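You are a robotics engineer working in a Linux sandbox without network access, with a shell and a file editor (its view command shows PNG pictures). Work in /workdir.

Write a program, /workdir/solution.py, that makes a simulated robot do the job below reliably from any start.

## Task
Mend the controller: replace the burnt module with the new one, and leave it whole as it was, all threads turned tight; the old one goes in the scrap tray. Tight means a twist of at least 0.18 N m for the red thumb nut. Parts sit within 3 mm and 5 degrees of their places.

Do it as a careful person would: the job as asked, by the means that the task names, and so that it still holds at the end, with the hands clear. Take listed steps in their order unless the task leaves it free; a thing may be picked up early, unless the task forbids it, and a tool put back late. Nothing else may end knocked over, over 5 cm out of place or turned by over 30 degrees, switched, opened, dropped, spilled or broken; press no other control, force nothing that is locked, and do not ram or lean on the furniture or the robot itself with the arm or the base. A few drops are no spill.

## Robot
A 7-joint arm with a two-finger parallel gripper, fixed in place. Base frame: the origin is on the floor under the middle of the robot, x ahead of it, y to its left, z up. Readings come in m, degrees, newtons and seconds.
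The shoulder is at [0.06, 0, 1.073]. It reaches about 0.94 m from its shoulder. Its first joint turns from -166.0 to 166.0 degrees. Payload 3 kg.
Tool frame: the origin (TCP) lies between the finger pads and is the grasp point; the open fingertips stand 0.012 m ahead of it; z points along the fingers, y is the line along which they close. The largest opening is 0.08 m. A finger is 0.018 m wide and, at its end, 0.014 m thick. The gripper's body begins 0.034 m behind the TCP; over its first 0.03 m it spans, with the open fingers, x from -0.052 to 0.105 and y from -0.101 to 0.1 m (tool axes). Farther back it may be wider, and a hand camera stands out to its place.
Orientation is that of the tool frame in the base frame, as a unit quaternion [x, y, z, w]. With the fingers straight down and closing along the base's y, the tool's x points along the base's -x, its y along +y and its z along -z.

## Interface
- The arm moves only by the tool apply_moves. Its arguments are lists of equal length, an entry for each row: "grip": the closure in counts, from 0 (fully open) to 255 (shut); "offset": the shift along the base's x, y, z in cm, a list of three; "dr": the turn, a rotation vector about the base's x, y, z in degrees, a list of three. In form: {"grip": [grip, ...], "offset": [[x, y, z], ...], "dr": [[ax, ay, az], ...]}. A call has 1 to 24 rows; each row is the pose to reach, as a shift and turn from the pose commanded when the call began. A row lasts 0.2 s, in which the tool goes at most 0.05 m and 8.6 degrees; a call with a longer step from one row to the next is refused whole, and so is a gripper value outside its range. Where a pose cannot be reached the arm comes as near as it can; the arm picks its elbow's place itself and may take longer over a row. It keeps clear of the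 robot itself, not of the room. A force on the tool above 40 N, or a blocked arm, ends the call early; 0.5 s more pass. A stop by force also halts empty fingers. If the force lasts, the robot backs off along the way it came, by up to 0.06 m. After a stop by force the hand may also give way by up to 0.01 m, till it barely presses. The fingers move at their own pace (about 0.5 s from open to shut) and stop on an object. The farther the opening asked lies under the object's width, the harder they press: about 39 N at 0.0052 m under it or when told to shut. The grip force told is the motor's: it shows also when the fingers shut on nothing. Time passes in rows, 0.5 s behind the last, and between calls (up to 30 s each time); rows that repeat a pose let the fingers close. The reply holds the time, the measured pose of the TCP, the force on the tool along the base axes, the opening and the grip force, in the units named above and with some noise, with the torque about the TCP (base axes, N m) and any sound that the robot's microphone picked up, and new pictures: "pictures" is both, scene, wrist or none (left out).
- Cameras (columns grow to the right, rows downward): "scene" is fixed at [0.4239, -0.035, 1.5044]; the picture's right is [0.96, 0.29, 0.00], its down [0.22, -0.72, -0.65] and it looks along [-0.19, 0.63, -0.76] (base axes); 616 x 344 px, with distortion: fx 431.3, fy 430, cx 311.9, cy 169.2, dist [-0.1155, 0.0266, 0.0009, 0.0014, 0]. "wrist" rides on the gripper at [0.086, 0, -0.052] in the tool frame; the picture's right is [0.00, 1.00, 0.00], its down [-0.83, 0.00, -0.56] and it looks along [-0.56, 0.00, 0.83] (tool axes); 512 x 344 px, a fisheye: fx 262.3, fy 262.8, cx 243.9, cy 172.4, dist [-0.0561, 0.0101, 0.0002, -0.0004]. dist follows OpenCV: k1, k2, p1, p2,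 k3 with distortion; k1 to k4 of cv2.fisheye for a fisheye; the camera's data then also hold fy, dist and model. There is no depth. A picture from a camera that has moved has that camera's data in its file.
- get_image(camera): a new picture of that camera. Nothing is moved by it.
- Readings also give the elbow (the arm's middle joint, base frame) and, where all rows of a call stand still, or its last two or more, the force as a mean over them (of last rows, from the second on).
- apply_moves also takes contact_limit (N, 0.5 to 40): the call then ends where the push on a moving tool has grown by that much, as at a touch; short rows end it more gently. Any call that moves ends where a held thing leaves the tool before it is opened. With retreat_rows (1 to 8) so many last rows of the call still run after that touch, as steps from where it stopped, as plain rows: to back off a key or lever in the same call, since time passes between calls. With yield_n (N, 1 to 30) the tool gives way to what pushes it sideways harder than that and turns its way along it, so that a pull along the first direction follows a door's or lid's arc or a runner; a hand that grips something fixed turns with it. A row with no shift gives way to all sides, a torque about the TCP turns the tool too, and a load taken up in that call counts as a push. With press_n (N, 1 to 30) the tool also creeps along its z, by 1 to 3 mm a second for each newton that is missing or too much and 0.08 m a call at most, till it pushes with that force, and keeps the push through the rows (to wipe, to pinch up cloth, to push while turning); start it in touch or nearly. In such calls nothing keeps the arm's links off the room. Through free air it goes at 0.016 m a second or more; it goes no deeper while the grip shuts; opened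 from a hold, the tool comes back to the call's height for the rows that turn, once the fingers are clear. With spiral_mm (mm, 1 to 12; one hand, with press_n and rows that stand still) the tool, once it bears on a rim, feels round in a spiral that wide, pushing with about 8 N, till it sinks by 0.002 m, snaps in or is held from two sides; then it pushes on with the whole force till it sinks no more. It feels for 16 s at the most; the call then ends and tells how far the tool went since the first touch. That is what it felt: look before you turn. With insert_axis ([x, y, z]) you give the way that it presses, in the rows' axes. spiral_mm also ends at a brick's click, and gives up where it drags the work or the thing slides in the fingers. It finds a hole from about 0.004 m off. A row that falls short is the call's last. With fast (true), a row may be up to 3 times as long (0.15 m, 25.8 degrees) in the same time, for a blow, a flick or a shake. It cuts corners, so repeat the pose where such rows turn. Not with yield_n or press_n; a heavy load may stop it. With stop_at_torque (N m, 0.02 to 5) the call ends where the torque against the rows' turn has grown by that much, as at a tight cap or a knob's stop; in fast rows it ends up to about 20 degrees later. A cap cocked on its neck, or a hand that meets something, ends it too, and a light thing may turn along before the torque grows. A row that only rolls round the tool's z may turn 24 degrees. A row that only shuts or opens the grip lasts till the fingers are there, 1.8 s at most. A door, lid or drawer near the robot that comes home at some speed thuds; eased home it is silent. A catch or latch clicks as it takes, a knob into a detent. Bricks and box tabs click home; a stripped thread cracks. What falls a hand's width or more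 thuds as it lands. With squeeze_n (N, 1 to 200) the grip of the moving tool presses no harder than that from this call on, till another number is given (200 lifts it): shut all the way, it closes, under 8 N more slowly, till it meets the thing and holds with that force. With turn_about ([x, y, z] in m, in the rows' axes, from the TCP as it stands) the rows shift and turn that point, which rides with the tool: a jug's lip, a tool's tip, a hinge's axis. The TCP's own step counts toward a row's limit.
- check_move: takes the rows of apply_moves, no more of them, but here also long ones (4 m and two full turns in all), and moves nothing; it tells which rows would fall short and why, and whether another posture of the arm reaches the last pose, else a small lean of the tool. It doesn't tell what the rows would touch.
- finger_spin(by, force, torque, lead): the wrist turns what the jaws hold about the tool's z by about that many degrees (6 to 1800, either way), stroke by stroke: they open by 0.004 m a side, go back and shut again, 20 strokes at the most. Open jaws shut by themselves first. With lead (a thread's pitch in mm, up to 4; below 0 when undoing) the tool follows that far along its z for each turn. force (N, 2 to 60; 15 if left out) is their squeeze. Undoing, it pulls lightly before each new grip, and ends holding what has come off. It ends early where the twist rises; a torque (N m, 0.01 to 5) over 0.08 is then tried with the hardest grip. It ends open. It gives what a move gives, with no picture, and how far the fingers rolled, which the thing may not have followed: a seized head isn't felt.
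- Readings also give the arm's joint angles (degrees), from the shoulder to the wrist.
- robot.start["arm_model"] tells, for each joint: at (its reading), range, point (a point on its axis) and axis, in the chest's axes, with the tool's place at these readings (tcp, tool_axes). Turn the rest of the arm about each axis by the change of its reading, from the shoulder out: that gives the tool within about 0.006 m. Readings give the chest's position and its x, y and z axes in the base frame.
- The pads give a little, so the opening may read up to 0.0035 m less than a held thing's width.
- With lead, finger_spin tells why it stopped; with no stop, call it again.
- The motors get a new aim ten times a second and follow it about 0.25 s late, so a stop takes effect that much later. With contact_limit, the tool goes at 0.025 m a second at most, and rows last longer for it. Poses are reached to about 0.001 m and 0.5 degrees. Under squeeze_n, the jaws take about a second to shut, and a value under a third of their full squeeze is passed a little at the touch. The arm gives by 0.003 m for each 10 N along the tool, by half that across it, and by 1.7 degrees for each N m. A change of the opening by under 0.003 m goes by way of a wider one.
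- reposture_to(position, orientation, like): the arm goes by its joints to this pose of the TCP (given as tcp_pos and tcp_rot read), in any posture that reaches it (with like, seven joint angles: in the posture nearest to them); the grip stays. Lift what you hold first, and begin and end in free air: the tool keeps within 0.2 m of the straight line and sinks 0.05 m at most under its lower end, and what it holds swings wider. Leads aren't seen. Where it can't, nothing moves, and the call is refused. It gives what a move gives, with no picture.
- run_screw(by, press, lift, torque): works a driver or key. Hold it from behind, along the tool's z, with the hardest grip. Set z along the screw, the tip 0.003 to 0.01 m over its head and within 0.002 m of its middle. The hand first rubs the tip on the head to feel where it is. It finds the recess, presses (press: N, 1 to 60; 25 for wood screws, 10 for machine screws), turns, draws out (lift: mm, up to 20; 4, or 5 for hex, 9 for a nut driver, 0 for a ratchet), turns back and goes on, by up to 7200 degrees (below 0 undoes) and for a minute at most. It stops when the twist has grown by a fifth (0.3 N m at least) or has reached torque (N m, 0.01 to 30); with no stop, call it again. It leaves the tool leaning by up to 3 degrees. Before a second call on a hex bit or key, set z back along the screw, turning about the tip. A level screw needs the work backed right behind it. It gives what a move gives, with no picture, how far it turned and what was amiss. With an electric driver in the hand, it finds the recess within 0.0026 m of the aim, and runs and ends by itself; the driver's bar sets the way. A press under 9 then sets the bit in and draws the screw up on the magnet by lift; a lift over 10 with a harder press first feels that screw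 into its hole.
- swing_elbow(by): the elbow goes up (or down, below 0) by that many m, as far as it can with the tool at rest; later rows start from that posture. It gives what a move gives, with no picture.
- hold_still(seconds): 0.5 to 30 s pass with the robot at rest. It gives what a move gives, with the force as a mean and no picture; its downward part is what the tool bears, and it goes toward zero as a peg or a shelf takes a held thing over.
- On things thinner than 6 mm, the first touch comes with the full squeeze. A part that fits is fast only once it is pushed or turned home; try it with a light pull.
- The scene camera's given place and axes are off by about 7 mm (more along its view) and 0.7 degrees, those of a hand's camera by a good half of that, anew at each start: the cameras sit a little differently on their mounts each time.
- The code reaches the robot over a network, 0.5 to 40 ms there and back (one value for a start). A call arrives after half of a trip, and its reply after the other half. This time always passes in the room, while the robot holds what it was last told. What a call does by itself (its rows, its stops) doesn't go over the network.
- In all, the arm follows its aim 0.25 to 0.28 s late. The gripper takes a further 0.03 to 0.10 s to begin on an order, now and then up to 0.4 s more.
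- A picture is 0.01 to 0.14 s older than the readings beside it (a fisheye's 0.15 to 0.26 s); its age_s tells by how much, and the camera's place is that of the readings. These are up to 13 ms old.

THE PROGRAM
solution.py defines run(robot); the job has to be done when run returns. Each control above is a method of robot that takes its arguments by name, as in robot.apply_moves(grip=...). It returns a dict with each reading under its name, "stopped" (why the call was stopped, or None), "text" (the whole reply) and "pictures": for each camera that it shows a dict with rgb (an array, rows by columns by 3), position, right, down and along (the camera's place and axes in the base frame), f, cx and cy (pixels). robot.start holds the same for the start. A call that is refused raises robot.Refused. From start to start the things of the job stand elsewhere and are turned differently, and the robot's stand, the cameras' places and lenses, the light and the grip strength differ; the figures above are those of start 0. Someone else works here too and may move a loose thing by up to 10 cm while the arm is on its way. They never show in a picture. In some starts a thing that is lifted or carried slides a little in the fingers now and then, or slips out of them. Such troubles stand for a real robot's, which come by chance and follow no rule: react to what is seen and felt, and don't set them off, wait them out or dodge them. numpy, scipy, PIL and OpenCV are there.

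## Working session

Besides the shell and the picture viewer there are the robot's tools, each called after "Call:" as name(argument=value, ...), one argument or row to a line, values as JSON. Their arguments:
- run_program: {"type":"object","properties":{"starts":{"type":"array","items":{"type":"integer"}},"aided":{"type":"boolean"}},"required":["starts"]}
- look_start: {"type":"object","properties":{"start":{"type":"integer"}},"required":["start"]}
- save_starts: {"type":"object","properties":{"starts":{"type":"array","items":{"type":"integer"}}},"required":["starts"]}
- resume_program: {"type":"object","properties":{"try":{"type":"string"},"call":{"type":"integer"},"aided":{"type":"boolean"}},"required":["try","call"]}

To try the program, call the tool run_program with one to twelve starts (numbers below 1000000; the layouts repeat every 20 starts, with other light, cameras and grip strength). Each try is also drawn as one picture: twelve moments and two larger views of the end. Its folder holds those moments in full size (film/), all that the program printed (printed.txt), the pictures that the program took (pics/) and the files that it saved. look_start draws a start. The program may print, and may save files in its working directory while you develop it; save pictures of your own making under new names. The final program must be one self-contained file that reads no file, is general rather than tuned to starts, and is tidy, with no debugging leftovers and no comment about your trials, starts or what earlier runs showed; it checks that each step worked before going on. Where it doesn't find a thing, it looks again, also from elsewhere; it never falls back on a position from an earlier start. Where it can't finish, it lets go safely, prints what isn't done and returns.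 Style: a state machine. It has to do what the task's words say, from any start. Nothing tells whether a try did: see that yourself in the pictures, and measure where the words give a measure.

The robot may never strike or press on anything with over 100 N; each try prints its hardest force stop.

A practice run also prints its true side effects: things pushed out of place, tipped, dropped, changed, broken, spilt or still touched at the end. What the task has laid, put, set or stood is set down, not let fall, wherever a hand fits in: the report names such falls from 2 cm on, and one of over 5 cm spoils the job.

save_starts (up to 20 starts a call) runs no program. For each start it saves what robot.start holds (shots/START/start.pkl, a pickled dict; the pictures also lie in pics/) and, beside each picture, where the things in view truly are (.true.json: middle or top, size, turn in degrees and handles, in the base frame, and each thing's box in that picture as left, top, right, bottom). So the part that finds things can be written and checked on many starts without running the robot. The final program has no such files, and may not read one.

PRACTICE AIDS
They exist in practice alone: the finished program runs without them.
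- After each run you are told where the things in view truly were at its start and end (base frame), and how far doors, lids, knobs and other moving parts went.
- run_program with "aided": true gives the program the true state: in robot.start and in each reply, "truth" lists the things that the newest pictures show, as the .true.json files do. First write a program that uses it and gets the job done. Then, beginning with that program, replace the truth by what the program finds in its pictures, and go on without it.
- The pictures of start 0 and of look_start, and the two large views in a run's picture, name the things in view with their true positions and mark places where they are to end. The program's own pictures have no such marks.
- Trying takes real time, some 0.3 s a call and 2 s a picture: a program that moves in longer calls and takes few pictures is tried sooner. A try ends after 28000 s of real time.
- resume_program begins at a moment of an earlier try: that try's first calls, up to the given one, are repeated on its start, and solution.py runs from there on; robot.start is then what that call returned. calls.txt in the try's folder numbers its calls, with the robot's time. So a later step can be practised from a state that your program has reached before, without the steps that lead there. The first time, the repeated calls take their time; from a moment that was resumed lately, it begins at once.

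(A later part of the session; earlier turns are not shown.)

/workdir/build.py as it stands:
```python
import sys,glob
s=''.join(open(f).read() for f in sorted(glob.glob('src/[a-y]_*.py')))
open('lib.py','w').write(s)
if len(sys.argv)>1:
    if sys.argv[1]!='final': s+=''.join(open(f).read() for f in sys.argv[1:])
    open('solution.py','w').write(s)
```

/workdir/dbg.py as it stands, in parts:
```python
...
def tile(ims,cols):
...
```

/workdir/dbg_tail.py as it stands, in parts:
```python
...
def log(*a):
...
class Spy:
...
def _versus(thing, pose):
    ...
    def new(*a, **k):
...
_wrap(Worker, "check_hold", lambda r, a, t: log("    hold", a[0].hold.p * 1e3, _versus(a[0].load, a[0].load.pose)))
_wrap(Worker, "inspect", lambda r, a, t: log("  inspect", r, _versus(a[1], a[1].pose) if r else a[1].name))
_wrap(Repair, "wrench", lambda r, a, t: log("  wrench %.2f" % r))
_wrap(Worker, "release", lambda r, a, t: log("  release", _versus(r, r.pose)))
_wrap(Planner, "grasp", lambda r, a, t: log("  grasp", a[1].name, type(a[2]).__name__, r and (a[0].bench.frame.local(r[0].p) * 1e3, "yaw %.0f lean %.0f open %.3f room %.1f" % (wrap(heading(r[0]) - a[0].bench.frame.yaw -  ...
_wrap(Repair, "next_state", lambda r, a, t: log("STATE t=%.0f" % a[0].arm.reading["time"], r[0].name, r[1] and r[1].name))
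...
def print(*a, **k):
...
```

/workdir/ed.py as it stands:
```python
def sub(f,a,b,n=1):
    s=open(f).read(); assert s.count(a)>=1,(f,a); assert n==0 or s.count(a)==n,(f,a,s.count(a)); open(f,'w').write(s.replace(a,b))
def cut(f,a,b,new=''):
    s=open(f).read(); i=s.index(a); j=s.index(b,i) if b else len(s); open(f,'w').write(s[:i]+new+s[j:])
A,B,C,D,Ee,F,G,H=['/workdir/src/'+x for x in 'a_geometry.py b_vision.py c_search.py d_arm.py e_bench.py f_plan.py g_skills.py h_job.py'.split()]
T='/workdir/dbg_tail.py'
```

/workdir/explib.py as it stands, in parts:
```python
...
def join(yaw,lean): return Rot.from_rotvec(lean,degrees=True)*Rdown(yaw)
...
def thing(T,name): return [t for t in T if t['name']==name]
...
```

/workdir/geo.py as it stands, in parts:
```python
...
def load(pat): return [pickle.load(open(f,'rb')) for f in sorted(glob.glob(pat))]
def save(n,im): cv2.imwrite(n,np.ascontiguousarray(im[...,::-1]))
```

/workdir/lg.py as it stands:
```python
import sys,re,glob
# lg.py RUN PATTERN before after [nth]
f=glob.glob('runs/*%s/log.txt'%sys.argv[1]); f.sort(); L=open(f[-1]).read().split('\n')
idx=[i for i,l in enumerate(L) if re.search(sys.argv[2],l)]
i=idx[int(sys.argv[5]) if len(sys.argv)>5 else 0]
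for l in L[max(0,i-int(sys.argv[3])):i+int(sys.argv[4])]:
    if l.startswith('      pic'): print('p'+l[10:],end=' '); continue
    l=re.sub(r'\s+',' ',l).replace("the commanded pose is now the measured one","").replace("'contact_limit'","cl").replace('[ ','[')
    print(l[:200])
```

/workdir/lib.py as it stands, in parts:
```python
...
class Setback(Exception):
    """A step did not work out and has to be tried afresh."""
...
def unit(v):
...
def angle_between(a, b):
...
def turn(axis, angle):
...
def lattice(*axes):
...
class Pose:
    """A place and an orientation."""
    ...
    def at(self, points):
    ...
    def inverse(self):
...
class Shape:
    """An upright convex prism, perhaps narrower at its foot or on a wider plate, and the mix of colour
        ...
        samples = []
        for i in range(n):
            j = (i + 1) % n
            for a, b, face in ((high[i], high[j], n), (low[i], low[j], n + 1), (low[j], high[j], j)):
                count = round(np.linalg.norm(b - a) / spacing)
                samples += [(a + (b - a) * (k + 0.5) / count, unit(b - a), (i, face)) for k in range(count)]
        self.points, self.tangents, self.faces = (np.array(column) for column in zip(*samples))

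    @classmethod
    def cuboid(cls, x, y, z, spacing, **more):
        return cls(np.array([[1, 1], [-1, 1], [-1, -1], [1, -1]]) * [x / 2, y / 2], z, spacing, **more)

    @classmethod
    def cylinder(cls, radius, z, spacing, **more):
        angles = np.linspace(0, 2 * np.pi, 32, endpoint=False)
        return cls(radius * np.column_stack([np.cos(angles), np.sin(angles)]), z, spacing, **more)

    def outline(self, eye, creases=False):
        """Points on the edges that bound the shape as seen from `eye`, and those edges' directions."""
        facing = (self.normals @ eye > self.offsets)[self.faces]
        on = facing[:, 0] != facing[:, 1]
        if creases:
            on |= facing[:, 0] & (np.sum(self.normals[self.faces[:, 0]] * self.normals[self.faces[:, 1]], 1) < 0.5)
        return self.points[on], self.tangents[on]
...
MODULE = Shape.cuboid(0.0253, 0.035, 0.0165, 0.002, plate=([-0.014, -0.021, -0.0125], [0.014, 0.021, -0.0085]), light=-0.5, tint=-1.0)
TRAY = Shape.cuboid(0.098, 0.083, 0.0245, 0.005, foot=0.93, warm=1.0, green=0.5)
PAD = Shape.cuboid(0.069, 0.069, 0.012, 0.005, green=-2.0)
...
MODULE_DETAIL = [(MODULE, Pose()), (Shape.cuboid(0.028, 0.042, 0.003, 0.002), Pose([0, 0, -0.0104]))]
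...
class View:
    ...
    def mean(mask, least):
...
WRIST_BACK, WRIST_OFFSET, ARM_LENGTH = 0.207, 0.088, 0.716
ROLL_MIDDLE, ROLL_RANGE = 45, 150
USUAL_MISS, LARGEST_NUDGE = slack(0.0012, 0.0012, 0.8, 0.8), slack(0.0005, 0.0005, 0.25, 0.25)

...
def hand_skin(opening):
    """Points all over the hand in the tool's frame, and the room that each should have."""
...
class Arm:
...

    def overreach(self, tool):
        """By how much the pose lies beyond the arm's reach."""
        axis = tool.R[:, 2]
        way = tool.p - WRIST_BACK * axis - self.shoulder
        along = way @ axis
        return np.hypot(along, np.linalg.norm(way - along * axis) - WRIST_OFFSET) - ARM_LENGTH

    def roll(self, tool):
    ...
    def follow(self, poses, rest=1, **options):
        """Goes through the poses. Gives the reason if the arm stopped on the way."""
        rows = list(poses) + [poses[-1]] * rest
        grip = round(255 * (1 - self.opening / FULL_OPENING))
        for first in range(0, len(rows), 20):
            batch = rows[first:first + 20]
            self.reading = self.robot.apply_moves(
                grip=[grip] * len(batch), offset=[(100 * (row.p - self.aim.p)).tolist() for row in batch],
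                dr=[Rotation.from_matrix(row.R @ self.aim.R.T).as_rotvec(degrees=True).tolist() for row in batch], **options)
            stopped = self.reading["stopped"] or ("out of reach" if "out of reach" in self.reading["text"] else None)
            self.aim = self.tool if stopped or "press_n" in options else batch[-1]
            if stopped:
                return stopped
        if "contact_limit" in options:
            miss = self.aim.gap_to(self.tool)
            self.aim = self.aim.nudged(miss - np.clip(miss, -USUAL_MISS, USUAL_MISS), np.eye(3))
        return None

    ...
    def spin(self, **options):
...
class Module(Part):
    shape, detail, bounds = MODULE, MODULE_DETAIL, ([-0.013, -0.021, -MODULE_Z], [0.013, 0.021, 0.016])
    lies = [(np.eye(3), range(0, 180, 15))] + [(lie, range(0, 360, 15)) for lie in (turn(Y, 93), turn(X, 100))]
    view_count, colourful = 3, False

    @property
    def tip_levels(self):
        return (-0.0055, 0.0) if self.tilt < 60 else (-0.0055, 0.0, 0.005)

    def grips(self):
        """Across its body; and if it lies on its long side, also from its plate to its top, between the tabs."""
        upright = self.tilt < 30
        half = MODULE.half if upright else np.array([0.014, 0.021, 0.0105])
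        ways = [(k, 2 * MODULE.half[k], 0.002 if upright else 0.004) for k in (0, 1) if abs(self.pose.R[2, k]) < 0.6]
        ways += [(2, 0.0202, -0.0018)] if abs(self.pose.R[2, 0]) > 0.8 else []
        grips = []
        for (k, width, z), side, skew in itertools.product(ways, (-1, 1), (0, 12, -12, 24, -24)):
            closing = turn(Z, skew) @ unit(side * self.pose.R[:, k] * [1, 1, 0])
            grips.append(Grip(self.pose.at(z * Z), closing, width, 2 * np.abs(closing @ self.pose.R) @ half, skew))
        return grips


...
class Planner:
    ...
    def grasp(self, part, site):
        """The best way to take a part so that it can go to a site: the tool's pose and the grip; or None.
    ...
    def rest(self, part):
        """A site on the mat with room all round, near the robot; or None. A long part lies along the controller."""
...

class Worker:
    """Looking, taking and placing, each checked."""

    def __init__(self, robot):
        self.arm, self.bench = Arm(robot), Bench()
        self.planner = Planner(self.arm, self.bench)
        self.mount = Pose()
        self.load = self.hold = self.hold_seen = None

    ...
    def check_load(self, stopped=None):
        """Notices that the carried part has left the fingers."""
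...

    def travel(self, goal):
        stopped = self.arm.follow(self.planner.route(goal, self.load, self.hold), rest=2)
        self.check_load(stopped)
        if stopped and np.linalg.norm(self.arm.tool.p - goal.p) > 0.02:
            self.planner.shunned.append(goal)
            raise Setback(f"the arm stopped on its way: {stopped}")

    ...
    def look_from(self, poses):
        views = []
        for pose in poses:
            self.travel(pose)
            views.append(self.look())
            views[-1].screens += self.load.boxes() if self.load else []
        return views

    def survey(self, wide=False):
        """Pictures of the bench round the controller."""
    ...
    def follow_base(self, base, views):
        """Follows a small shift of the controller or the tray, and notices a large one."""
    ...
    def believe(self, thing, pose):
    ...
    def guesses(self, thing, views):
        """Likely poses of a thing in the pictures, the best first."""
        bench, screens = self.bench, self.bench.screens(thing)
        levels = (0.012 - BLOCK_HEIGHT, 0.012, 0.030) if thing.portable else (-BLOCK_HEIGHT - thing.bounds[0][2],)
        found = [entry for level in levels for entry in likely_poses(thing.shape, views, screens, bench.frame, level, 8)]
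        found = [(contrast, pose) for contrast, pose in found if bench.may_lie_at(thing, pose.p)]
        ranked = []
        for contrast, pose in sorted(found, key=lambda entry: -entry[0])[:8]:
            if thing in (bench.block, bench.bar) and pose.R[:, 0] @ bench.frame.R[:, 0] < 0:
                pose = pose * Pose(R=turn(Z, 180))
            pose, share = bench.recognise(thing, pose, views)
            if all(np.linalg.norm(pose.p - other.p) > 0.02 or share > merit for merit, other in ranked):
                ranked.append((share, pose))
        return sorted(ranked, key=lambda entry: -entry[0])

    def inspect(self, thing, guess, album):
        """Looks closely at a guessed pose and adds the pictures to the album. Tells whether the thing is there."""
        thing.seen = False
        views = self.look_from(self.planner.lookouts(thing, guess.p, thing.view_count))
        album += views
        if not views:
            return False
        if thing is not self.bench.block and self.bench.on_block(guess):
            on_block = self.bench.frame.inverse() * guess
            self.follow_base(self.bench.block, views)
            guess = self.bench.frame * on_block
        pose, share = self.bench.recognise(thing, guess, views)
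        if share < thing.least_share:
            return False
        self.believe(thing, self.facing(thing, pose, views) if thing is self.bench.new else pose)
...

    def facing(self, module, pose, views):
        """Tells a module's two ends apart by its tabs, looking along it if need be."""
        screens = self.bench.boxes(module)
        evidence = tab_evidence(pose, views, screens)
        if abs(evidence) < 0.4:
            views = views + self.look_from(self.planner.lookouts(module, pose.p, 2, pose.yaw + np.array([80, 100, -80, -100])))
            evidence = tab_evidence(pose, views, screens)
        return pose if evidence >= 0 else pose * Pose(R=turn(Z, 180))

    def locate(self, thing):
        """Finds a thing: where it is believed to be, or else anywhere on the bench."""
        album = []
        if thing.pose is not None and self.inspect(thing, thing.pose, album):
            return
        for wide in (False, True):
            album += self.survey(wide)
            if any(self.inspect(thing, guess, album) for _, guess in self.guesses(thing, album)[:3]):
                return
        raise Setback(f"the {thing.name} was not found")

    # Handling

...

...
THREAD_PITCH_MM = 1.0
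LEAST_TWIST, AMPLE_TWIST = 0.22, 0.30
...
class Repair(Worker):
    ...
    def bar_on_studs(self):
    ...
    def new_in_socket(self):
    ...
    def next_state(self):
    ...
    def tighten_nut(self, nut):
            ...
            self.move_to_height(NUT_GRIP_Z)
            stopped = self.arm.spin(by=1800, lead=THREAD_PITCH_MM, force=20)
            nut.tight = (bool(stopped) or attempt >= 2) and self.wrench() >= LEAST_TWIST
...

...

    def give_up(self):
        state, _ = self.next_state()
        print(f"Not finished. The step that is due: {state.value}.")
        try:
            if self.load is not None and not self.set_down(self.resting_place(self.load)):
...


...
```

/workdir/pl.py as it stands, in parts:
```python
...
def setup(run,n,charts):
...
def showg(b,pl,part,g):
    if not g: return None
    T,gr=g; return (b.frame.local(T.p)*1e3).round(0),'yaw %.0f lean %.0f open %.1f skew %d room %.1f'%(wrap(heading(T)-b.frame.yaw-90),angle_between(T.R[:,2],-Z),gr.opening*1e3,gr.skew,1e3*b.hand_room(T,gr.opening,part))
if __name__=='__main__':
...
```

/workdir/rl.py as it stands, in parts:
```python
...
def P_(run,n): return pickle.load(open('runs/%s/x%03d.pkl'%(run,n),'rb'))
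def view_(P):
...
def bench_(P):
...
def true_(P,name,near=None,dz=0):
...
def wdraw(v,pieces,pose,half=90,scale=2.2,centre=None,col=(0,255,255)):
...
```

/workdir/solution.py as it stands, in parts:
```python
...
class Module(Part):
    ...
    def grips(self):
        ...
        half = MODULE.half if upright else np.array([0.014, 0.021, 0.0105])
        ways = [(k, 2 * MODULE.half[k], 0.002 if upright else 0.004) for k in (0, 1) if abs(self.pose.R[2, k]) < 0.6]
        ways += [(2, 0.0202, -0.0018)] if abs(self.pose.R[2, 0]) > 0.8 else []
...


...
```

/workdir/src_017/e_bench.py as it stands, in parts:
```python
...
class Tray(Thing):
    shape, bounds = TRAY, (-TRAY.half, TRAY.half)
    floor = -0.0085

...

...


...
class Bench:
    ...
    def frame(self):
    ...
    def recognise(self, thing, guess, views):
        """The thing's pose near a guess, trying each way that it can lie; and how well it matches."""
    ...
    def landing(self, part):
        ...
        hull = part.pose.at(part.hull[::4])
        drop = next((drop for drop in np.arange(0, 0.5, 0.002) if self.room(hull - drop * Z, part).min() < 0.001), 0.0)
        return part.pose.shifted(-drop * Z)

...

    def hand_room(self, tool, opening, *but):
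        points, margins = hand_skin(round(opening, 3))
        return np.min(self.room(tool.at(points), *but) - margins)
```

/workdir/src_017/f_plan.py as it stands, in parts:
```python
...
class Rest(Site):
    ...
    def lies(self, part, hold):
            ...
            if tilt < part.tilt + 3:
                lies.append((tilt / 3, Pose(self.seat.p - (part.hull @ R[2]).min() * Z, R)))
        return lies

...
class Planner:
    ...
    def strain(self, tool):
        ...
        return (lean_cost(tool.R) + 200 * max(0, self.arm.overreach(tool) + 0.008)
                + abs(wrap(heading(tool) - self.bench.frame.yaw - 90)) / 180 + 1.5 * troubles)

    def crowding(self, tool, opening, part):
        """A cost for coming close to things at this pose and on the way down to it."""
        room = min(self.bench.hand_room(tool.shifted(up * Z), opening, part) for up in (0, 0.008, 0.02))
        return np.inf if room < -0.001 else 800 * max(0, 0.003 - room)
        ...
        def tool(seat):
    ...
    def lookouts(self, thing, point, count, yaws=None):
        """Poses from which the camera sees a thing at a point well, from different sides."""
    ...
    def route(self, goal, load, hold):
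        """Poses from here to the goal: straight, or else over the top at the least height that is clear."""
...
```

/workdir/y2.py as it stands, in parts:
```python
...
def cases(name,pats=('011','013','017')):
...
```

```bash
cd /workdir; cat > e20.py <<'EOF'
from ed import *
# 1 forearm clearance
sub(D,'''    def overreach(self, tool):
        """By how much the pose lies beyond the arm's reach."""
        axis = tool.R[:, 2]
        way = tool.p - WRIST_BACK * axis - self.shoulder
        along = way @ axis
        return np.hypot(along, np.linalg.norm(way - along * axis) - WRIST_OFFSET) - ARM_LENGTH
''','''    def wrist(self, tool):
        """Where the forearm ends at a pose of the tool."""
        axis = tool.R[:, 2]
        way = tool.p - WRIST_BACK * axis - self.shoulder
        return self.shoulder + way - WRIST_OFFSET * unit(way - (way @ axis) * axis)

    def overreach(self, tool):
        """By how much the pose lies beyond the arm's reach."""
        return np.linalg.norm(self.wrist(tool) - self.shoulder) - ARM_LENGTH
''')
sub(D,'''ROLL_MIDDLE, ROLL_RANGE = 45, 150
''','''UNDER_WRIST = lattice(np.linspace(-0.05, 0.05, 5), np.linspace(-0.05, 0.05, 5), [-0.075])
ROLL_MIDDLE, ROLL_RANGE = 45, 150
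OUT_OF_REACH = "out of reach"
''')
sub(D,'''("out of reach" if "out of reach" in self.reading["text"] else None)''','''(OUT_OF_REACH if OUT_OF_REACH in self.reading["text"] else None)''')
cut(Ee,'''
    def hand_room(self''',None)
sub(F,'''    def crowding(self, tool, opening, part):
''','''    def room(self, tool, opening, *but):
        """How far the hand and the wrist keep from the bench and from all things but the given ones."""
        points, margins = hand_skin(round(opening, 3))
        room = self.bench.room(np.vstack([tool.at(points), self.arm.wrist(tool) + UNDER_WRIST]), *but)
        return np.min(room - np.pad(margins, (0, len(UNDER_WRIST))))

    def crowding(self, tool, opening, part):
''')
sub(F,'self.bench.hand_room(','self.room(',0)
sub(T,'a[0].bench.hand_room(','a[0].room(')
sub('/workdir/pl.py','b.hand_room(','pl.room(')
# 2 tray
sub(A,'''    @classmethod
    def cylinder(''','''    @classmethod
    def chamfered(cls, x, y, z, chamfer, spacing, **more):
        corner = np.array([[x / 2, y / 2 - chamfer], [x / 2 - chamfer, y / 2]])
        half = np.vstack([corner, corner[::-1] * [-1, 1]])
        return cls(np.vstack([half, -half]), z, spacing, **more)

    @classmethod
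    def cylinder(''')
sub(A,'TRAY = Shape.cuboid(0.098, 0.083, 0.0245, 0.005, foot=0.93,','TRAY = Shape.chamfered(0.098, 0.083, 0.0255, 0.005, 0.005, foot=0.97,')
sub(Ee,'floor = -0.0085','floor = -0.009')
# 3 torque
sub(H,'self.arm.spin(by=1800, lead=THREAD_PITCH_MM, force=20)','self.arm.spin(by=1800, lead=THREAD_PITCH_MM, force=20, torque=LEAST_TWIST)')
# 4 search
sub(G,'''    def travel(self, goal):
        stopped = self.arm.follow(self.planner.route(goal, self.load, self.hold), rest=2)
        self.check_load(stopped)
        if stopped and np.linalg''','''    def travel(self, goal, must_arrive=True):
        stopped = self.arm.follow(self.planner.route(goal, self.load, self.hold), rest=2)
        self.check_load(stopped)
        if stopped and (must_arrive or stopped != OUT_OF_REACH) and np.linalg''')
sub(G,'''            self.travel(pose)
            views.append''','''            self.travel(pose, must_arrive=False)
            views.append''')
cut(G,'''            pose, share = bench.recognise(thing, pose, views)
''','''    def facing(''','''            pose, share = bench.recognise(thing, pose, views)
            share -= 0 if thing.pose is None else max(0, np.linalg.norm(pose.p - thing.pose.p) - 0.15)
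            if all(np.linalg.norm(pose.p - other.p) > 0.02 or share > merit for merit, other in ranked):
                ranked.append((share, pose))
        return sorted(ranked, key=lambda entry: -entry[0])

    def inspect(self, thing, guess):
        """Looks closely at a guessed pose. Gives how well the thing matches there, its pose and the pictures."""
        views = self.look_from(self.planner.lookouts(thing, guess.p, thing.view_count))
        if not views:
            return 0.0, guess, views
        if thing is not self.bench.block and self.bench.on_block(guess):
            on_block = self.bench.frame.inverse() * guess
            self.follow_base(self.bench.block, views)
            guess = self.bench.frame * on_block
        pose, share = self.bench.recognise(thing, guess, views)
        return share, pose, views

''')
cut(G,'''    def locate(self, thing):''','''    # Handling''','''    def places_to_look(self, thing, album):
        if thing.pose is not None:
            yield thing.pose
        for wide in (False, True):
            album += self.survey(wide)
            yield from (guess for _, guess in self.guesses(thing, album)[:3])

    def locate(self, thing):
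        """Finds a thing: where it is believed to be, or else anywhere on the bench.
        If nothing matches well, the best fair match is taken."""
        thing.seen, album, findings = False, [], []
        for guess in self.places_to_look(thing, album):
            findings.append(self.inspect(thing, guess))
            share, pose, views = findings[-1]
            album += views
            if share >= thing.least_share:
                break
        share, pose, views = max(findings, key=lambda found: found[0], default=(0, None, None))
        if share < FAIR_SHARE:
            raise Setback(f"the {thing.name} was not found")
        self.believe(thing, self.facing(thing, pose, views) if thing is self.bench.new else pose)

''')
sub(G,'''class Worker:''','''FAIR_SHARE = 0.42


class Worker:''')
sub(T,'''log("  inspect", r, _versus(a[1], a[1].pose) if r else a[1].name))''','''log("  inspect", r[0] >= a[1].least_share, _versus(a[1], r[1])))''')
# 5 costs
sub(F,'tilt / 3, Pose','tilt / 6, Pose')
sub(F,'1.5 * troubles','3 * troubles')
# 6 report
sub(H,'''    def give_up(self):
        state, _ = self.next_state()
        print(f"Not finished. The step that is due: {state.value}.")
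        try:''','''    def unfinished(self):
        bench = self.bench
        goals = (("the burnt module into the scrap tray", (bench.tray, bench.burnt), self.burnt_in_tray),
                 ("the new module into its socket", (bench.new,), self.new_in_socket),
                 ("the clamp bar back onto its studs", (bench.new, bench.bar), lambda: self.new_in_socket() and self.bar_on_studs()),
                 ("both thumb nuts tight", (), lambda: all(nut.tight for nut in bench.nuts)))
        return [goal for goal, things, met in goals if any(thing.pose is None for thing in things) or not met()]

    def give_up(self):
        print(f"Not done: {'; '.join(self.unfinished()) or 'the last check of the work'}.")
        try:''')
EOF
python e20.py && python build.py && python -c "import lib" && tail -c 300 src/e_bench.py && head -c 200 src/f_plan.py; cat tlib.py
```

```text
l
        heap = self.lookup(self.clutter, points)
        room = np.where(heap > 0.002, 0.5 * (height - heap), height)
        low = height < 0.12
        if low.any():
            room[low] = np.min([room[low]] + [box.distance(points[low]) for box in self.boxes(*but)], axis=0)
        return room


# ---------------------------------------------------------------------------------------- planning

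LEANS = (0, 3, -3, 7, -7, 14, -14, 22, -22, 26, -26, 30, -30, 34, 38, 42, 46)


def lean_cost(toofrom lib import *
from geo import load,save
from dbg import tile
import pickle,time
from types import SimpleNamespace as NS
np.set_printoptions(precision=2,suppress=True,linewidth=220)
def tool(P): return Pose(P['tcp_pos'],Rotation.from_quat(P['tcp_rot']).as_matrix())
def fingers(T,gap):
    out=[]
    for s in(-1,1):
        h=gap/2
        out+=[Box(T,[-.010,s*h,-.012],[.010,s*(h+.016),.013]),Box(T,[-.012,s*(h+.004),-.024],[.012,s*(h+.028),-.008]),Box(T,[-.014,s*(h+.010),-.036],[.014,s*(h+.044),-.020])]
    return out+[Box(T,[-.032,-.101,-.1],[.032,.101,-.034])]
def draw(v,shape,pose,scr=(),half=70,scale=3,centre=None):
    x,y=np.round(v.project(pose.p if centre is None else centre)).astype(int)
    M=np.array([[scale,0,(half-x)*scale],[0,scale,(half-y)*scale]],float)
    im=cv2.warpAffine(v.rgb,M,(int(2*half*scale),int(2*half*scale)),flags=cv2.INTER_CUBIC)
    im=(255*(np.clip(im,0,255)/255.)**0.7).astype(np.uint8)
    pts,px,_=v.outline(shape,pose,scr); e,pl,_=v.edges(shape,pose,scr,2)
    s=e-v.camera.p; ok=e[np.abs(np.sum(pl*unit(s),1))*v.focal[0]<1] if len(e) else e
    for p in px: cv2.circle(im,tuple(np.round(p*scale+M[:,2]).astype(int)),1,(255,0,255),-1)
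    for p in v.project(ok): cv2.circle(im,tuple(np.round(p*scale+M[:,2]).astype(int)),1,(0,255,255),-1)
    return im
def rounded(x,y,r,n=4):
    pts=[]
    for k,(sx,sy) in enumerate([(1,1),(-1,1),(-1,-1),(1,-1)]):
        for a in np.radians(90*k+np.linspace(0,90,n)): pts.append([sx*(x/2-r)+r*np.cos(a),sy*(y/2-r)+r*np.sin(a)])
    return np.array(pts)
```

```bash
cd /workdir; for r in 7100 7110 7113; do echo "== $r"; grep -n "pic\|recognise\|inspect\|DROP\|PRINT" runs/017_start$r/log.txt | awk -F: '{ $1=""; print }' | sed 's/  */ /g' | awk '/DROP/{n++} {a[NR]=$0; if($0~/DROP/) last=NR} END{for(i=last;i<=NR && i<last+75;i++) print a[i]}' | sed 's/^ pic /p/' | awk '/^p/{printf "%s ",$0; next} /3 views/||/inspect/||/DROP/||/PRINT/{print substr($0,1,170)}' | head -14; done
```

```text
== 7100
 DROP new module [-117.3 7.8 113. ]
 PRINT Could not fit the new module this time the new module slipped out of the fingers.
p111 p112 p113  recognise 0.78 scrap tray at [ 110.1 -136.1 -33.2] yaw 159.2 tilt 0.0 ERR [ 0.8 -0.4 -1. ] dyaw 179.6 true tilt 0 (3 views, 0.2s)
 recognise 0.81 scrap tray at [ 110.1 -136.1 -33.2] yaw 159.1 tilt 0.0 ERR [ 0.8 -0.4 -1. ] dyaw 179.6 true tilt 0 (3 views, 0.2s)
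 recognise 0.30 scrap tray at [-385.3 -32.6 -32.7] yaw 92.3 tilt 0.0 ERR [-494.6 103.1 -0.5] dyaw 112.7 true tilt 0 (3 views, 0.2s)
 recognise 0.29 scrap tray at [-434.8 -30.2 -32.7] yaw 88.3 tilt 0.0 ERR [-544. 105.5 -0.5] dyaw 108.7 true tilt 0 (3 views, 0.2s)
 recognise 0.83 foam pad at [-170.5 -123. -38.7] yaw 2.6 tilt 0.0 ERR [ 0.8 0. -0.4] dyaw 0.0 true tilt 0 (3 views, 0.2s)
 recognise 0.30 foam pad at [ 98. 239.8 -39. ] yaw 91.1 tilt 0.0 ERR [269.3 362.9 -0.8] dyaw 88.5 true tilt 0 (3 views, 0.1s)
 recognise 0.40 foam pad at [ 172.6 -261.1 -39. ] yaw 179.2 tilt 0.0 ERR [ 344. -138.1 -0.8] dyaw 176.6 true tilt 0 (3 views, 0.1s)
 recognise 0.37 foam pad at [ 209.3 -261.2 -39. ] yaw 90.0 tilt 0.0 ERR [ 380.7 -138.2 -0.7] dyaw 87.5 true tilt 0 (3 views, 0.2s)
 recognise 0.35 foam pad at [-216.8 -257.5 -39. ] yaw 89.9 tilt 0.0 ERR [ -45.4 -134.5 -0.8] dyaw 87.3 true tilt 0 (3 views, 0.2s)
 recognise 0.35 foam pad at [-428.9 -14.3 -39. ] yaw 80.6 tilt 0.0 ERR [-257.6 108.7 -0.7] dyaw 78.0 true tilt 0 (3 views, 0.2s)
 recognise 0.33 foam pad at [-379.3 -19.9 -39. ] yaw 86.5 tilt 0.0 ERR [-208. 103.2 -0.7] dyaw 83.9 true tilt 0 (3 views, 0.2s)
p114 p115 p116  recognise 0.13 new module at [-106.1 -2. 44.6] yaw 90.5 tilt 111.9 ERR [ 41.5 -73.3 65. ] dyaw 176.8 true tilt 99 (3 views, 0.9s)
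== 7110
 DROP new module [-52.1 132.4 106.8]
 PRINT Could not fit the new module this time the new module slipped out of the fingers.
p103 p104 p105  recognise 0.82 scrap tray at [ 138.9 -123.6 -32.8] yaw 8.2 tilt 0.0 ERR [-1.5 -3.2 -1.1] dyaw 0.1 true tilt 0 (3 views, 0.2s)
 recognise 0.66 scrap tray at [ 139.2 -123.5 -32.8] yaw -171.3 tilt 0.0 ERR [-1.2 -3.1 -1.1] dyaw -179.4 true tilt 0 (3 views, 0.2s)
 recognise 0.24 scrap tray at [-387. -33.5 -32.7] yaw -91.8 tilt 0.0 ERR [-527.4 86.9 -1.1] dyaw -99.9 true tilt 0 (3 views, 0.2s)
 recognise 0.30 scrap tray at [-435.9 -32.5 -32.7] yaw 87.3 tilt 0.0 ERR [-576.3 87.9 -1.1] dyaw 79.2 true tilt 0 (3 views, 0.2s)
 recognise 0.84 foam pad at [-170.3 -125.3 -38.6] yaw 3.1 tilt 0.0 ERR [-0.3 -0.4 -0.9] dyaw -0.0 true tilt 0 (3 views, 0.2s)
 recognise 0.45 foam pad at [-405.5 335.3 -38.9] yaw -172.4 tilt 0.0 ERR [-235.5 460.2 -1.3] dyaw -175.5 true tilt 0 (3 views, 0.2s)
 recognise 0.30 foam pad at [-191.1 -260.5 -39. ] yaw 89.8 tilt 0.0 ERR [ -21.1 -135.7 -1.4] dyaw 86.7 true tilt 0 (3 views, 0.2s)
 recognise 0.40 foam pad at [-159.2 -260.8 -39. ] yaw 89.3 tilt 0.0 ERR [ 10.8 -135.9 -1.4] dyaw 86.1 true tilt 0 (3 views, 0.2s)
 recognise 0.35 foam pad at [ 171.8 -260.4 -39. ] yaw 90.2 tilt 0.0 ERR [ 341.8 -135.5 -1.4] dyaw 87.0 true tilt 0 (3 views, 0.2s)
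 recognise 0.43 foam pad at [ 148.2 -260.4 -39. ] yaw 90.1 tilt 0.0 ERR [ 318.2 -135.6 -1.4] dyaw 86.9 true tilt 0 (3 views, 0.2s)
 recognise 0.27 foam pad at [-248.5 -260.5 -39. ] yaw 90.6 tilt 0.0 ERR [ -78.5 -135.6 -1.4] dyaw 87.4 true tilt 0 (3 views, 0.2s)
 recognise 0.35 foam pad at [-430.2 -17.3 -39. ] yaw 79.8 tilt 0.0 ERR [-260.1 107.6 -1.3] dyaw 76.7 true tilt 0 (3 views, 0.2s)
== 7113
 DROP new module [-129.7 -74.5 89.5]
 PRINT Could not fit the new module this time the new module slipped out of the fingers.
p93 p94 p95  recognise 0.72 scrap tray at [ 38.7 -139.2 -32.9] yaw 8.7 tilt 0.0 ERR [ 0.3 -1.8 0.1] dyaw 0.2 true tilt 0 (3 views, 0.3s)
 recognise 0.38 scrap tray at [ 28. -140.9 -32.7] yaw -171.2 tilt 0.0 ERR [-10.4 -3.5 0.3] dyaw -179.7 true tilt 0 (3 views, 0.3s)
 recognise 0.27 scrap tray at [-386. -41.6 -32.7] yaw -86.8 tilt 0.0 ERR [-424.4 95.8 0.3] dyaw -95.3 true tilt 0 (3 views, 0.2s)
 recognise 0.30 scrap tray at [-435.4 -29.1 -32.7] yaw 87.9 tilt 0.0 ERR [-473.9 108.3 0.3] dyaw 79.4 true tilt 0 (3 views, 0.2s)
 recognise 0.76 foam pad at [-172.7 -123.5 -38.6] yaw 3.0 tilt 0.0 ERR [0.8 0.2 0.4] dyaw 0.5 true tilt 0 (3 views, 0.2s)
 recognise 0.29 foam pad at [-406.7 300. -38.9] yaw 3.5 tilt 0.0 ERR [-233.2 423.7 0.1] dyaw 1.0 true tilt 0 (3 views, 0.3s)
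 recognise 0.42 foam pad at [-164.7 -257.8 -39. ] yaw 178.7 tilt 0.0 ERR [ 8.8 -134.1 0. ] dyaw 176.2 true tilt 0 (3 views, 0.2s)
 recognise 0.35 foam pad at [ 183.7 -261.5 -39. ] yaw 89.1 tilt 0.0 ERR [ 357.2 -137.8 0. ] dyaw 86.5 true tilt 0 (3 views, 0.3s)
 recognise 0.27 foam pad at [-221. -257.4 -39. ] yaw 179.9 tilt 0.0 ERR [ -47.6 -133.7 0. ] dyaw 177.4 true tilt 0 (3 views, 0.2s)
 recognise 0.15 foam pad at [-264.9 278.1 -39. ] yaw 126.3 tilt 0.0 ERR [-91.4 401.8 0. ] dyaw 123.8 true tilt 0 (3 views, 0.2s)
 recognise 0.33 foam pad at [-429. -13.6 -39. ] yaw 80.2 tilt 0.0 ERR [-255.5 110.1 0. ] dyaw 77.7 true tilt 0 (3 views, 0.2s)
 recognise 0.30 foam pad at [178.7 323. -39. ] yaw 87.3 tilt 0.0 ERR [352.1 446.7 0. ] dyaw 84.8 true tilt 0 (3 views, 0.2s)
```

```bash
cd /workdir; cat > z1.py <<'EOF'
from y2 import *
import lib,sys
# all close inspections of the new module: true pose known from the truth in the pictures
C=[]
for run,ns,s,e in cases('new module',('013','017')):
    Ps=[P_(run,n) for n in ns]
    t=[true_(P,'new module') for P in Ps]; t=[x for x in t if x]
    if not t: continue
    tr=[x for P in Ps for x in P['truth'] if x['name']=='new module'][-1]
    vs=[view_(P) for P in Ps]
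    aim=np.mean([Ps[k]['tcp_pos'] for k in range(len(Ps))],0)
    if tr.get('tilt',0)>10 and np.linalg.norm((aim-t[-1].p)[:2])<0.03: C.append((run,ns,s,e,tr))
pickle.dump(C,open('z1.pkl','wb'))
for c in C: print(c[0][4:],c[1],c[2],round(c[3],1),c[4].get('tilt'))
EOF
python z1.py | sort -k5 | awk '{print}' | head -60
```

```text
start7100 [146, 147, 148] 0.35 6.6 99
start7100 [178, 179, 180] 0.37 6.4 99
start7100 [160, 161, 162] 0.43 1.7 99
start7100 [123, 124, 125] 0.46 1.8 99
start7108 [83, 84, 85] 0.48 4.3 53
start7100 [134, 135, 136] 0.49 1.6 99
start7100 [189, 190, 191] 0.49 1.6 99
start7113 [102, 103, 104] 0.53 2.8 99
start7113 [114, 115, 116] 0.55 2.6 99
start7113 [126, 127, 128] 0.58 2.5 99
start7113 [138, 139, 140] 0.59 2.6 99
start7111 [78, 79, 80] 0.77 1.9 12
start7111 [95, 96, 97] 0.93 1.4 11
start7003 [13, 14, 15] 0.99 1.0 18
start7111 [88, 89, 90] 1.0 1.1 11
start7111 [81, 82, 83] 1.02 1.5 12
```

```bash
cd /workdir; cat > z2.py <<'EOF'
from y2 import *
import lib,sys
C=pickle.load(open('z1.pkl','rb'))
C=[c for c in C if c[2]<0.8]
C=[C[i] for i in range(len(C))]
base=list(Module.lies)
more=base+[(turn(Z,0)@turn(X,p)@turn(Y,93),range(0,360,20)) for p in (-28,28)]+[(turn(ax,a),range(0,360,20)) for ax,a in ((X,35),(Y,40))]
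ims=[]
for run,ns,s,e,tr in C:
    Ps=[P_(run,n) for n in ns]; b=bench_(Ps[-1]); vs=[view_(P) for P in Ps]
    for t in [b.block,b.tray,b.pad]+b.parts: t.seen=t.pose is not None
    b.new.seen=False
    aim=Pose(np.array(tr['centre'])+[0.002,-0.002,0.002],turn(Z,tr['yaw']))
    out=[]
    for lies in (base,more):
        Module.lies=lies; t0=time.time()
        pose,sh=b.recognise(b.new,aim,vs)
        out.append('%.2f tilt %.0f x-pitch %.0f y-pitch %.0f err %.1f (%.1fs)'%(sh,angle_between(pose.R[:,2],Z),np.degrees(np.arcsin(pose.R[2,0])),np.degrees(np.arcsin(pose.R[2,1])),1e3*np.linalg.norm(pose.p+0.0021*pose.R[:,2]-tr['centre']),time.time()-t0))
    print(run[4:],ns[0],tr.get('tilt'),' | '.join(out))
    if ns[0] in (123,83,102): ims+=[wdraw(v,MODULE_DETAIL,pose,half=70,scale=2.6) for v in vs]
save('v/a.png',tile(ims,3))
EOF
python z2.py
```

```text
start7100 123 99 0.46 tilt 98 x-pitch -67 y-pitch 22 err 1.7 (0.9s) | 0.83 tilt 94 x-pitch -44 y-pitch -46 err 1.6 (1.0s)
start7100 134 99 0.47 tilt 104 x-pitch -65 y-pitch 20 err 2.2 (0.8s) | 0.80 tilt 93 x-pitch -45 y-pitch -45 err 1.7 (1.0s)
start7100 146 99 0.45 tilt 97 x-pitch -8 y-pitch 79 err 4.7 (0.8s) | 0.84 tilt 93 x-pitch -44 y-pitch -45 err 1.3 (1.0s)
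start7100 160 99 0.47 tilt 103 x-pitch -67 y-pitch 19 err 1.9 (0.8s) | 0.69 tilt 93 x-pitch -48 y-pitch -41 err 1.9 (1.0s)
start7100 178 99 0.45 tilt 93 x-pitch -70 y-pitch 20 err 1.4 (0.8s) | 0.77 tilt 94 x-pitch -46 y-pitch -44 err 1.6 (1.0s)
start7100 189 99 0.66 tilt 77 x-pitch 39 y-pitch -48 err 7.1 (0.8s) | 0.83 tilt 94 x-pitch -44 y-pitch -46 err 1.8 (1.0s)
start7108 83 53 0.55 tilt 180 x-pitch 0 y-pitch 0 err 7.4 (0.8s) | 0.82 tilt 49 x-pitch 0 y-pitch 49 err 1.1 (1.0s)
start7111 78 12 0.78 tilt 8 x-pitch -8 y-pitch 1 err 1.9 (0.8s) | 0.78 tilt 8 x-pitch -8 y-pitch 1 err 1.9 (1.0s)
start7113 102 99 0.52 tilt 96 x-pitch 1 y-pitch 84 err 2.8 (0.8s) | 0.52 tilt 96 x-pitch 1 y-pitch 84 err 2.8 (1.0s)
start7113 114 99 0.55 tilt 96 x-pitch 0 y-pitch 84 err 2.7 (0.8s) | 0.55 tilt 96 x-pitch 0 y-pitch 84 err 2.7 (1.0s)
start7113 126 99 0.61 tilt 95 x-pitch -0 y-pitch -85 err 1.6 (0.8s) | 0.61 tilt 95 x-pitch -0 y-pitch -85 err 1.6 (1.0s)
start7113 138 99 0.59 tilt 96 x-pitch -0 y-pitch 84 err 2.6 (0.8s) | 0.59 tilt 96 x-pitch -0 y-pitch 84 err 2.6 (1.0s)
```

View /workdir/v/a.png

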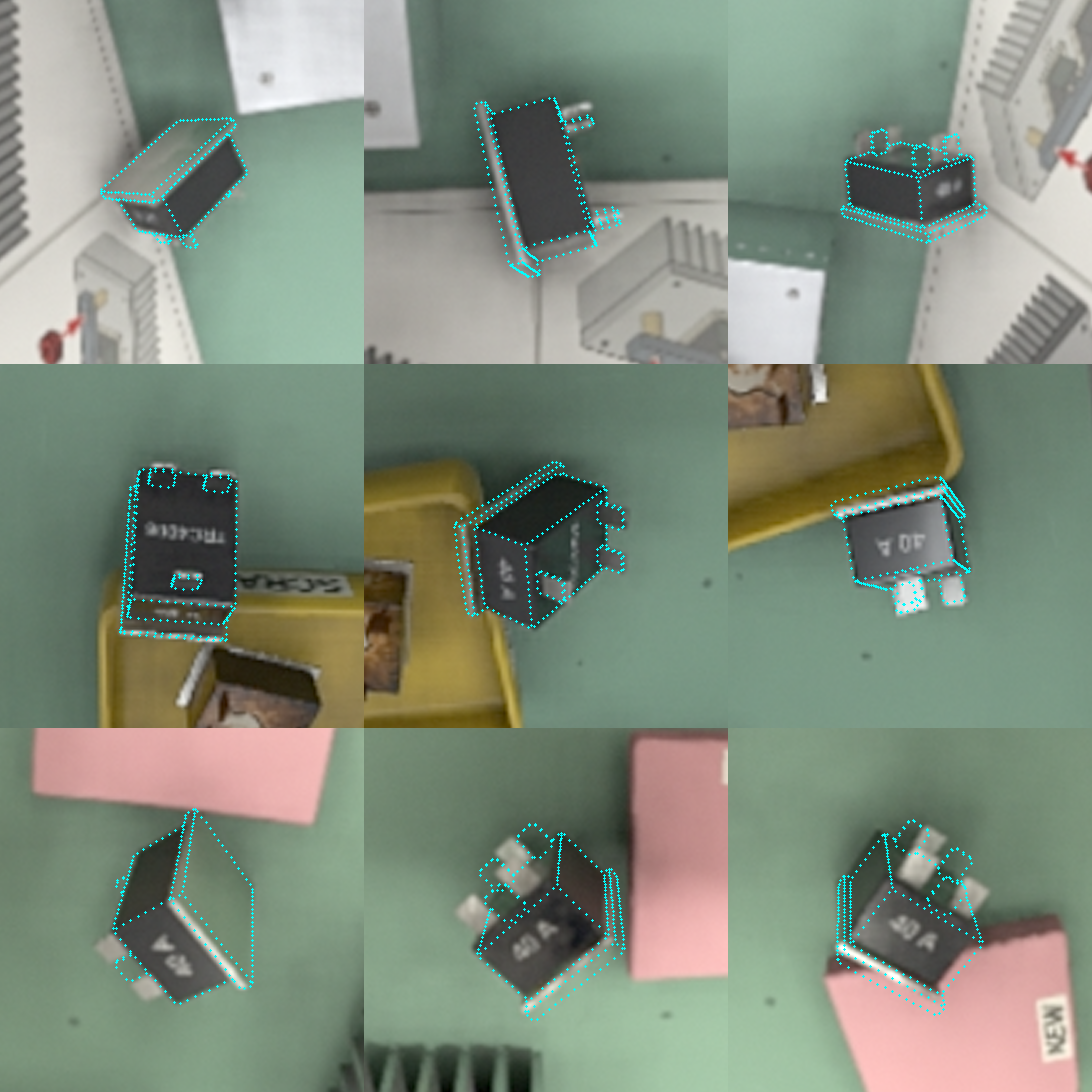

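```bash
cd /workdir; python - <<'EOF'
from ed import *
sub('z2.py','''more=base+[(turn(Z,0)@turn(X,p)@turn(Y,93),range(0,360,20)) for p in (-28,28)]+[(turn(ax,a),range(0,360,20)) for ax,a in ((X,35),(Y,40))]''',
'''more=[(np.eye(3), range(0, 180, 15))] + [(turn(turn(Z, way) @ X, tilt), range(0, 360, 15)) for way in (0, 45, 90, 135) for tilt in (40, 96)]''')
EOF
python z2.py; python lg.py 017_start7110 '^DROP' 0 400 1 | grep "new module\|grasp\|PRINT" | cut -c1-190 | head -24
```

```text
start7100 123 99 0.46 tilt 98 x-pitch -67 y-pitch 22 err 1.7 (0.9s) | 0.83 tilt 94 x-pitch -43 y-pitch -46 err 1.6 (1.3s)
start7100 134 99 0.47 tilt 104 x-pitch -65 y-pitch 20 err 2.2 (0.8s) | 0.81 tilt 94 x-pitch -44 y-pitch -46 err 1.6 (1.3s)
start7100 146 99 0.45 tilt 97 x-pitch -8 y-pitch 79 err 4.7 (0.8s) | 0.84 tilt 93 x-pitch -44 y-pitch -46 err 1.3 (1.3s)
start7100 160 99 0.47 tilt 103 x-pitch -67 y-pitch 19 err 1.9 (0.8s) | 0.74 tilt 94 x-pitch -44 y-pitch -46 err 1.4 (1.3s)
start7100 178 99 0.45 tilt 93 x-pitch -70 y-pitch 20 err 1.4 (0.8s) | 0.78 tilt 94 x-pitch -44 y-pitch -46 err 1.5 (1.3s)
start7100 189 99 0.66 tilt 77 x-pitch 39 y-pitch -48 err 7.1 (0.8s) | 0.83 tilt 94 x-pitch -43 y-pitch -46 err 1.8 (1.3s)
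start7108 83 53 0.55 tilt 180 x-pitch 0 y-pitch 0 err 7.4 (0.8s) | 0.82 tilt 49 x-pitch 0 y-pitch 49 err 1.1 (1.3s)
start7111 78 12 0.78 tilt 8 x-pitch -8 y-pitch 1 err 1.9 (0.8s) | 0.78 tilt 8 x-pitch -8 y-pitch 1 err 1.9 (1.3s)
start7113 102 99 0.52 tilt 96 x-pitch 1 y-pitch 84 err 2.8 (0.8s) | 0.53 tilt 96 x-pitch 1 y-pitch 84 err 2.8 (1.3s)
start7113 114 99 0.55 tilt 96 x-pitch 0 y-pitch 84 err 2.7 (0.8s) | 0.55 tilt 96 x-pitch 0 y-pitch 84 err 2.6 (1.2s)
start7113 126 99 0.61 tilt 95 x-pitch -0 y-pitch -85 err 1.6 (0.8s) | 0.58 tilt 96 x-pitch 1 y-pitch 84 err 2.5 (1.3s)
start7113 138 99 0.59 tilt 96 x-pitch -0 y-pitch 84 err 2.6 (0.8s) | 0.58 tilt 96 x-pitch -0 y-pitch 84 err 2.6 (1.3s)
DROP new module [-52.1 132.4 106.8]
PRINT Could not fit the new module this time: the new module slipped out of the fingers.
STATE t=802 FIND_THING new module
p108  recognise -0.19 new module at [-51.9 132.1 -31.7] yaw 91.0 tilt 90.2 ERR [62.2 -27.5 -1.1] dyaw 134.9 true tilt 93 (3 views, 1.0s)
 inspect False new module
p111  recognise 0.82 new module at [-114.1 160.9 -29.2] yaw -14.3 tilt 87.2 ERR [-0.5 0.6 1.5] dyaw 29.6 true tilt 93 (6 views, 3.8s)
 recognise 0.19 new module at [-52.5 -17. 28.7] yaw 109.5 tilt 180.0 ERR [59.7 -175.9 57.2] dyaw 153.4 true tilt 93 (6 views, 2.4s)
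 recognise 0.35 new module at [-349.3 -6.7 -28.3] yaw -46.8 tilt 89.1 ERR [-235. -165.7 2.3] dyaw -3.0 true tilt 93 (6 views, 2.4s)
p114  recognise 0.88 new module at [-114.2 160.5 -29.1] yaw -155.2 tilt 90.6 ERR [-0.5 0.2 1.5] dyaw -111.3 true tilt 93 (3 views, 1.1s)
 inspect True new module at [-114.2 160.5 -29.1] yaw -155.2 tilt 90.6 ERR [-0.5 0.2 1.5] dyaw -111.3 true tilt 93
STATE t=851 FIT_MODULE new module
p119  recognise 1.02 new module at [-114.4 160.2 -29.2] yaw -35.6 tilt 87.9 ERR [-0.8 -0.1 1.5] dyaw 8.2 true tilt 93 (3 views, 0.2s)
 inspect True new module at [-114.4 160.2 -29.2] yaw -35.6 tilt 87.9 ERR [-0.8 -0.1 1.5] dyaw 8.2 true tilt 93
 grasp new module Site None 0.0s
p124  grasp new module Rest (array([-110. , 153.4, -19.8]), 'yaw -159 lean 46 open 0.057 room 3.2', 'skew', -24) 1.7s
PRINT Could not fit the new module this time: something is in the hand's way.
STATE t=911 FIT_MODULE new module
p131  recognise 1.03 new module at [-114.5 160.4 -29.1] yaw -76.8 tilt 89.0 ERR [-0.8 0.3 1.6] dyaw -32.9 true tilt 93 (3 views, 0.2s)
 inspect True new module at [-114.5 160.4 -29.1] yaw -76.8 tilt 89.0 ERR [-0.8 0.3 1.6] dyaw -32.9 true tilt 93
 grasp new module Site None 0.0s
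p136  grasp new module Rest (array([-110. , 153.6, -19.7]), 'yaw -158 lean 46 open 0.057 room 2.8', 'skew', -24) 1.7s
PRINT Could not fit the new module this time: something is in the hand's way.
STATE t=972 FIT_MODULE new module
p143  recognise 0.95 new module at [-114.1 160.5 -29.5] yaw -56.1 tilt 87.5 ERR [-0.5 0.4 1.2] dyaw -12.2 true tilt 93 (3 views, 0.2s)
```

```bash
cd /workdir; python - <<'EOF'
from ed import *
sub(Ee,'''    lies = [(np.eye(3), range(0, 180, 15))] + [(lie, range(0, 360, 15)) for lie in (turn(Y, 93), turn(X, 100))]
''','''    lies = [(np.eye(3), range(0, 180, 15))]
    lies += [(turn(turn(Z, way) @ X, tilt), range(0, 360, 15)) for way in (0, 45, 90, 135) for tilt in (40, 96)]
''')
EOF
python build.py; cat > z3.py <<'EOF'
from pl import *
for run,n,ch,pics in (('017_start7110',124,(122,123,124),(119,118,117)),('017_start7100',126,(120,121,122),(123,124,125)),('017_start7113',105,(93,94,95),(102,103,104))):
    b,pl=setup(run,n,ch); part=b.new
    Ps=[P_(run,k) for k in pics]; tr=[x for P in Ps for x in P['truth'] if x['name']=='new module'][-1]
    part.seen=False; part.pose=None
    part.pose,s=b.recognise(part,Pose(tr['centre']),[view_(P) for P in Ps]); part.seen=True
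    site=pl.rest(part)
    for k in range(3):
        t=time.time(); g=pl.grasp(part,site); print(run,'%.2f'%s,showg(b,pl,part,g),'%.1fs'%(time.time()-t), g and 'wrist h %.3f'%(pl.arm.wrist(g[0])[2]-b.level))
        if not g: break
        pl.shunned.append(g[0])
EOF
python z3.py
```

```text
017_start7110 0.80 (array([-110.,  155.,  -14.]), 'yaw -159 lean 30 open 57.5 skew -24 room 6.1') 1.5s wrist h 0.166
017_start7110 0.80 (array([-110.,  155.,  -14.]), 'yaw -159 lean 30 open 57.5 skew -24 room 6.1') 1.6s wrist h 0.166
017_start7110 0.80 (array([-117.,  159.,  -20.]), 'yaw -21 lean 26 open 47.2 skew 24 room 6.2') 1.6s wrist h 0.187
017_start7100 0.83 None 0.0s None
017_start7113 0.53 (array([-111., -121.,   -9.]), 'yaw 45 lean 26 open 38.5 skew 0 room 2.0') 0.6s wrist h 0.194
017_start7113 0.53 (array([-110., -123.,  -14.]), 'yaw -147 lean 46 open 42.3 skew -12 room 3.6') 0.9s wrist h 0.144
017_start7113 0.53 (array([-111., -121.,   -9.]), 'yaw 45 lean 26 open 38.5 skew 0 room 2.0') 0.7s wrist h 0.194
```

```bash
cd /workdir; python - <<'EOF'
from ed import *
sub(Ee,'if abs(self.pose.R[2, k]) < 0.6]','if abs(self.pose.R[2, k]) < 0.75]')
EOF
python build.py; python z3.py | grep 7100; python build.py final; wc solution.py; python -m pyflakes solution.py 2>&1 | head; cp -r src src_018; cp solution.py final_018.py
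```

```text
017_start7100 0.83 (array([-150.,   70.,  -11.]), 'yaw 109 lean 46 open 60.7 skew 0 room 6.4') 1.2s wrist h 0.196
017_start7100 0.83 (array([-149.,   71.,  -11.]), 'yaw -79 lean 30 open 60.4 skew 0 room 4.5') 1.4s wrist h 0.227
017_start7100 0.83 (array([-150.,   70.,  -11.]), 'yaw 109 lean 46 open 60.7 skew 0 room 6.4') 1.4s wrist h 0.196
 1758  9856 84790 solution.py
python3.13: No module named pyflakes
```

```bash
cd /workdir; python build.py dbg_tail.py; grep -c Dropper solution.py
```

```text
0
```

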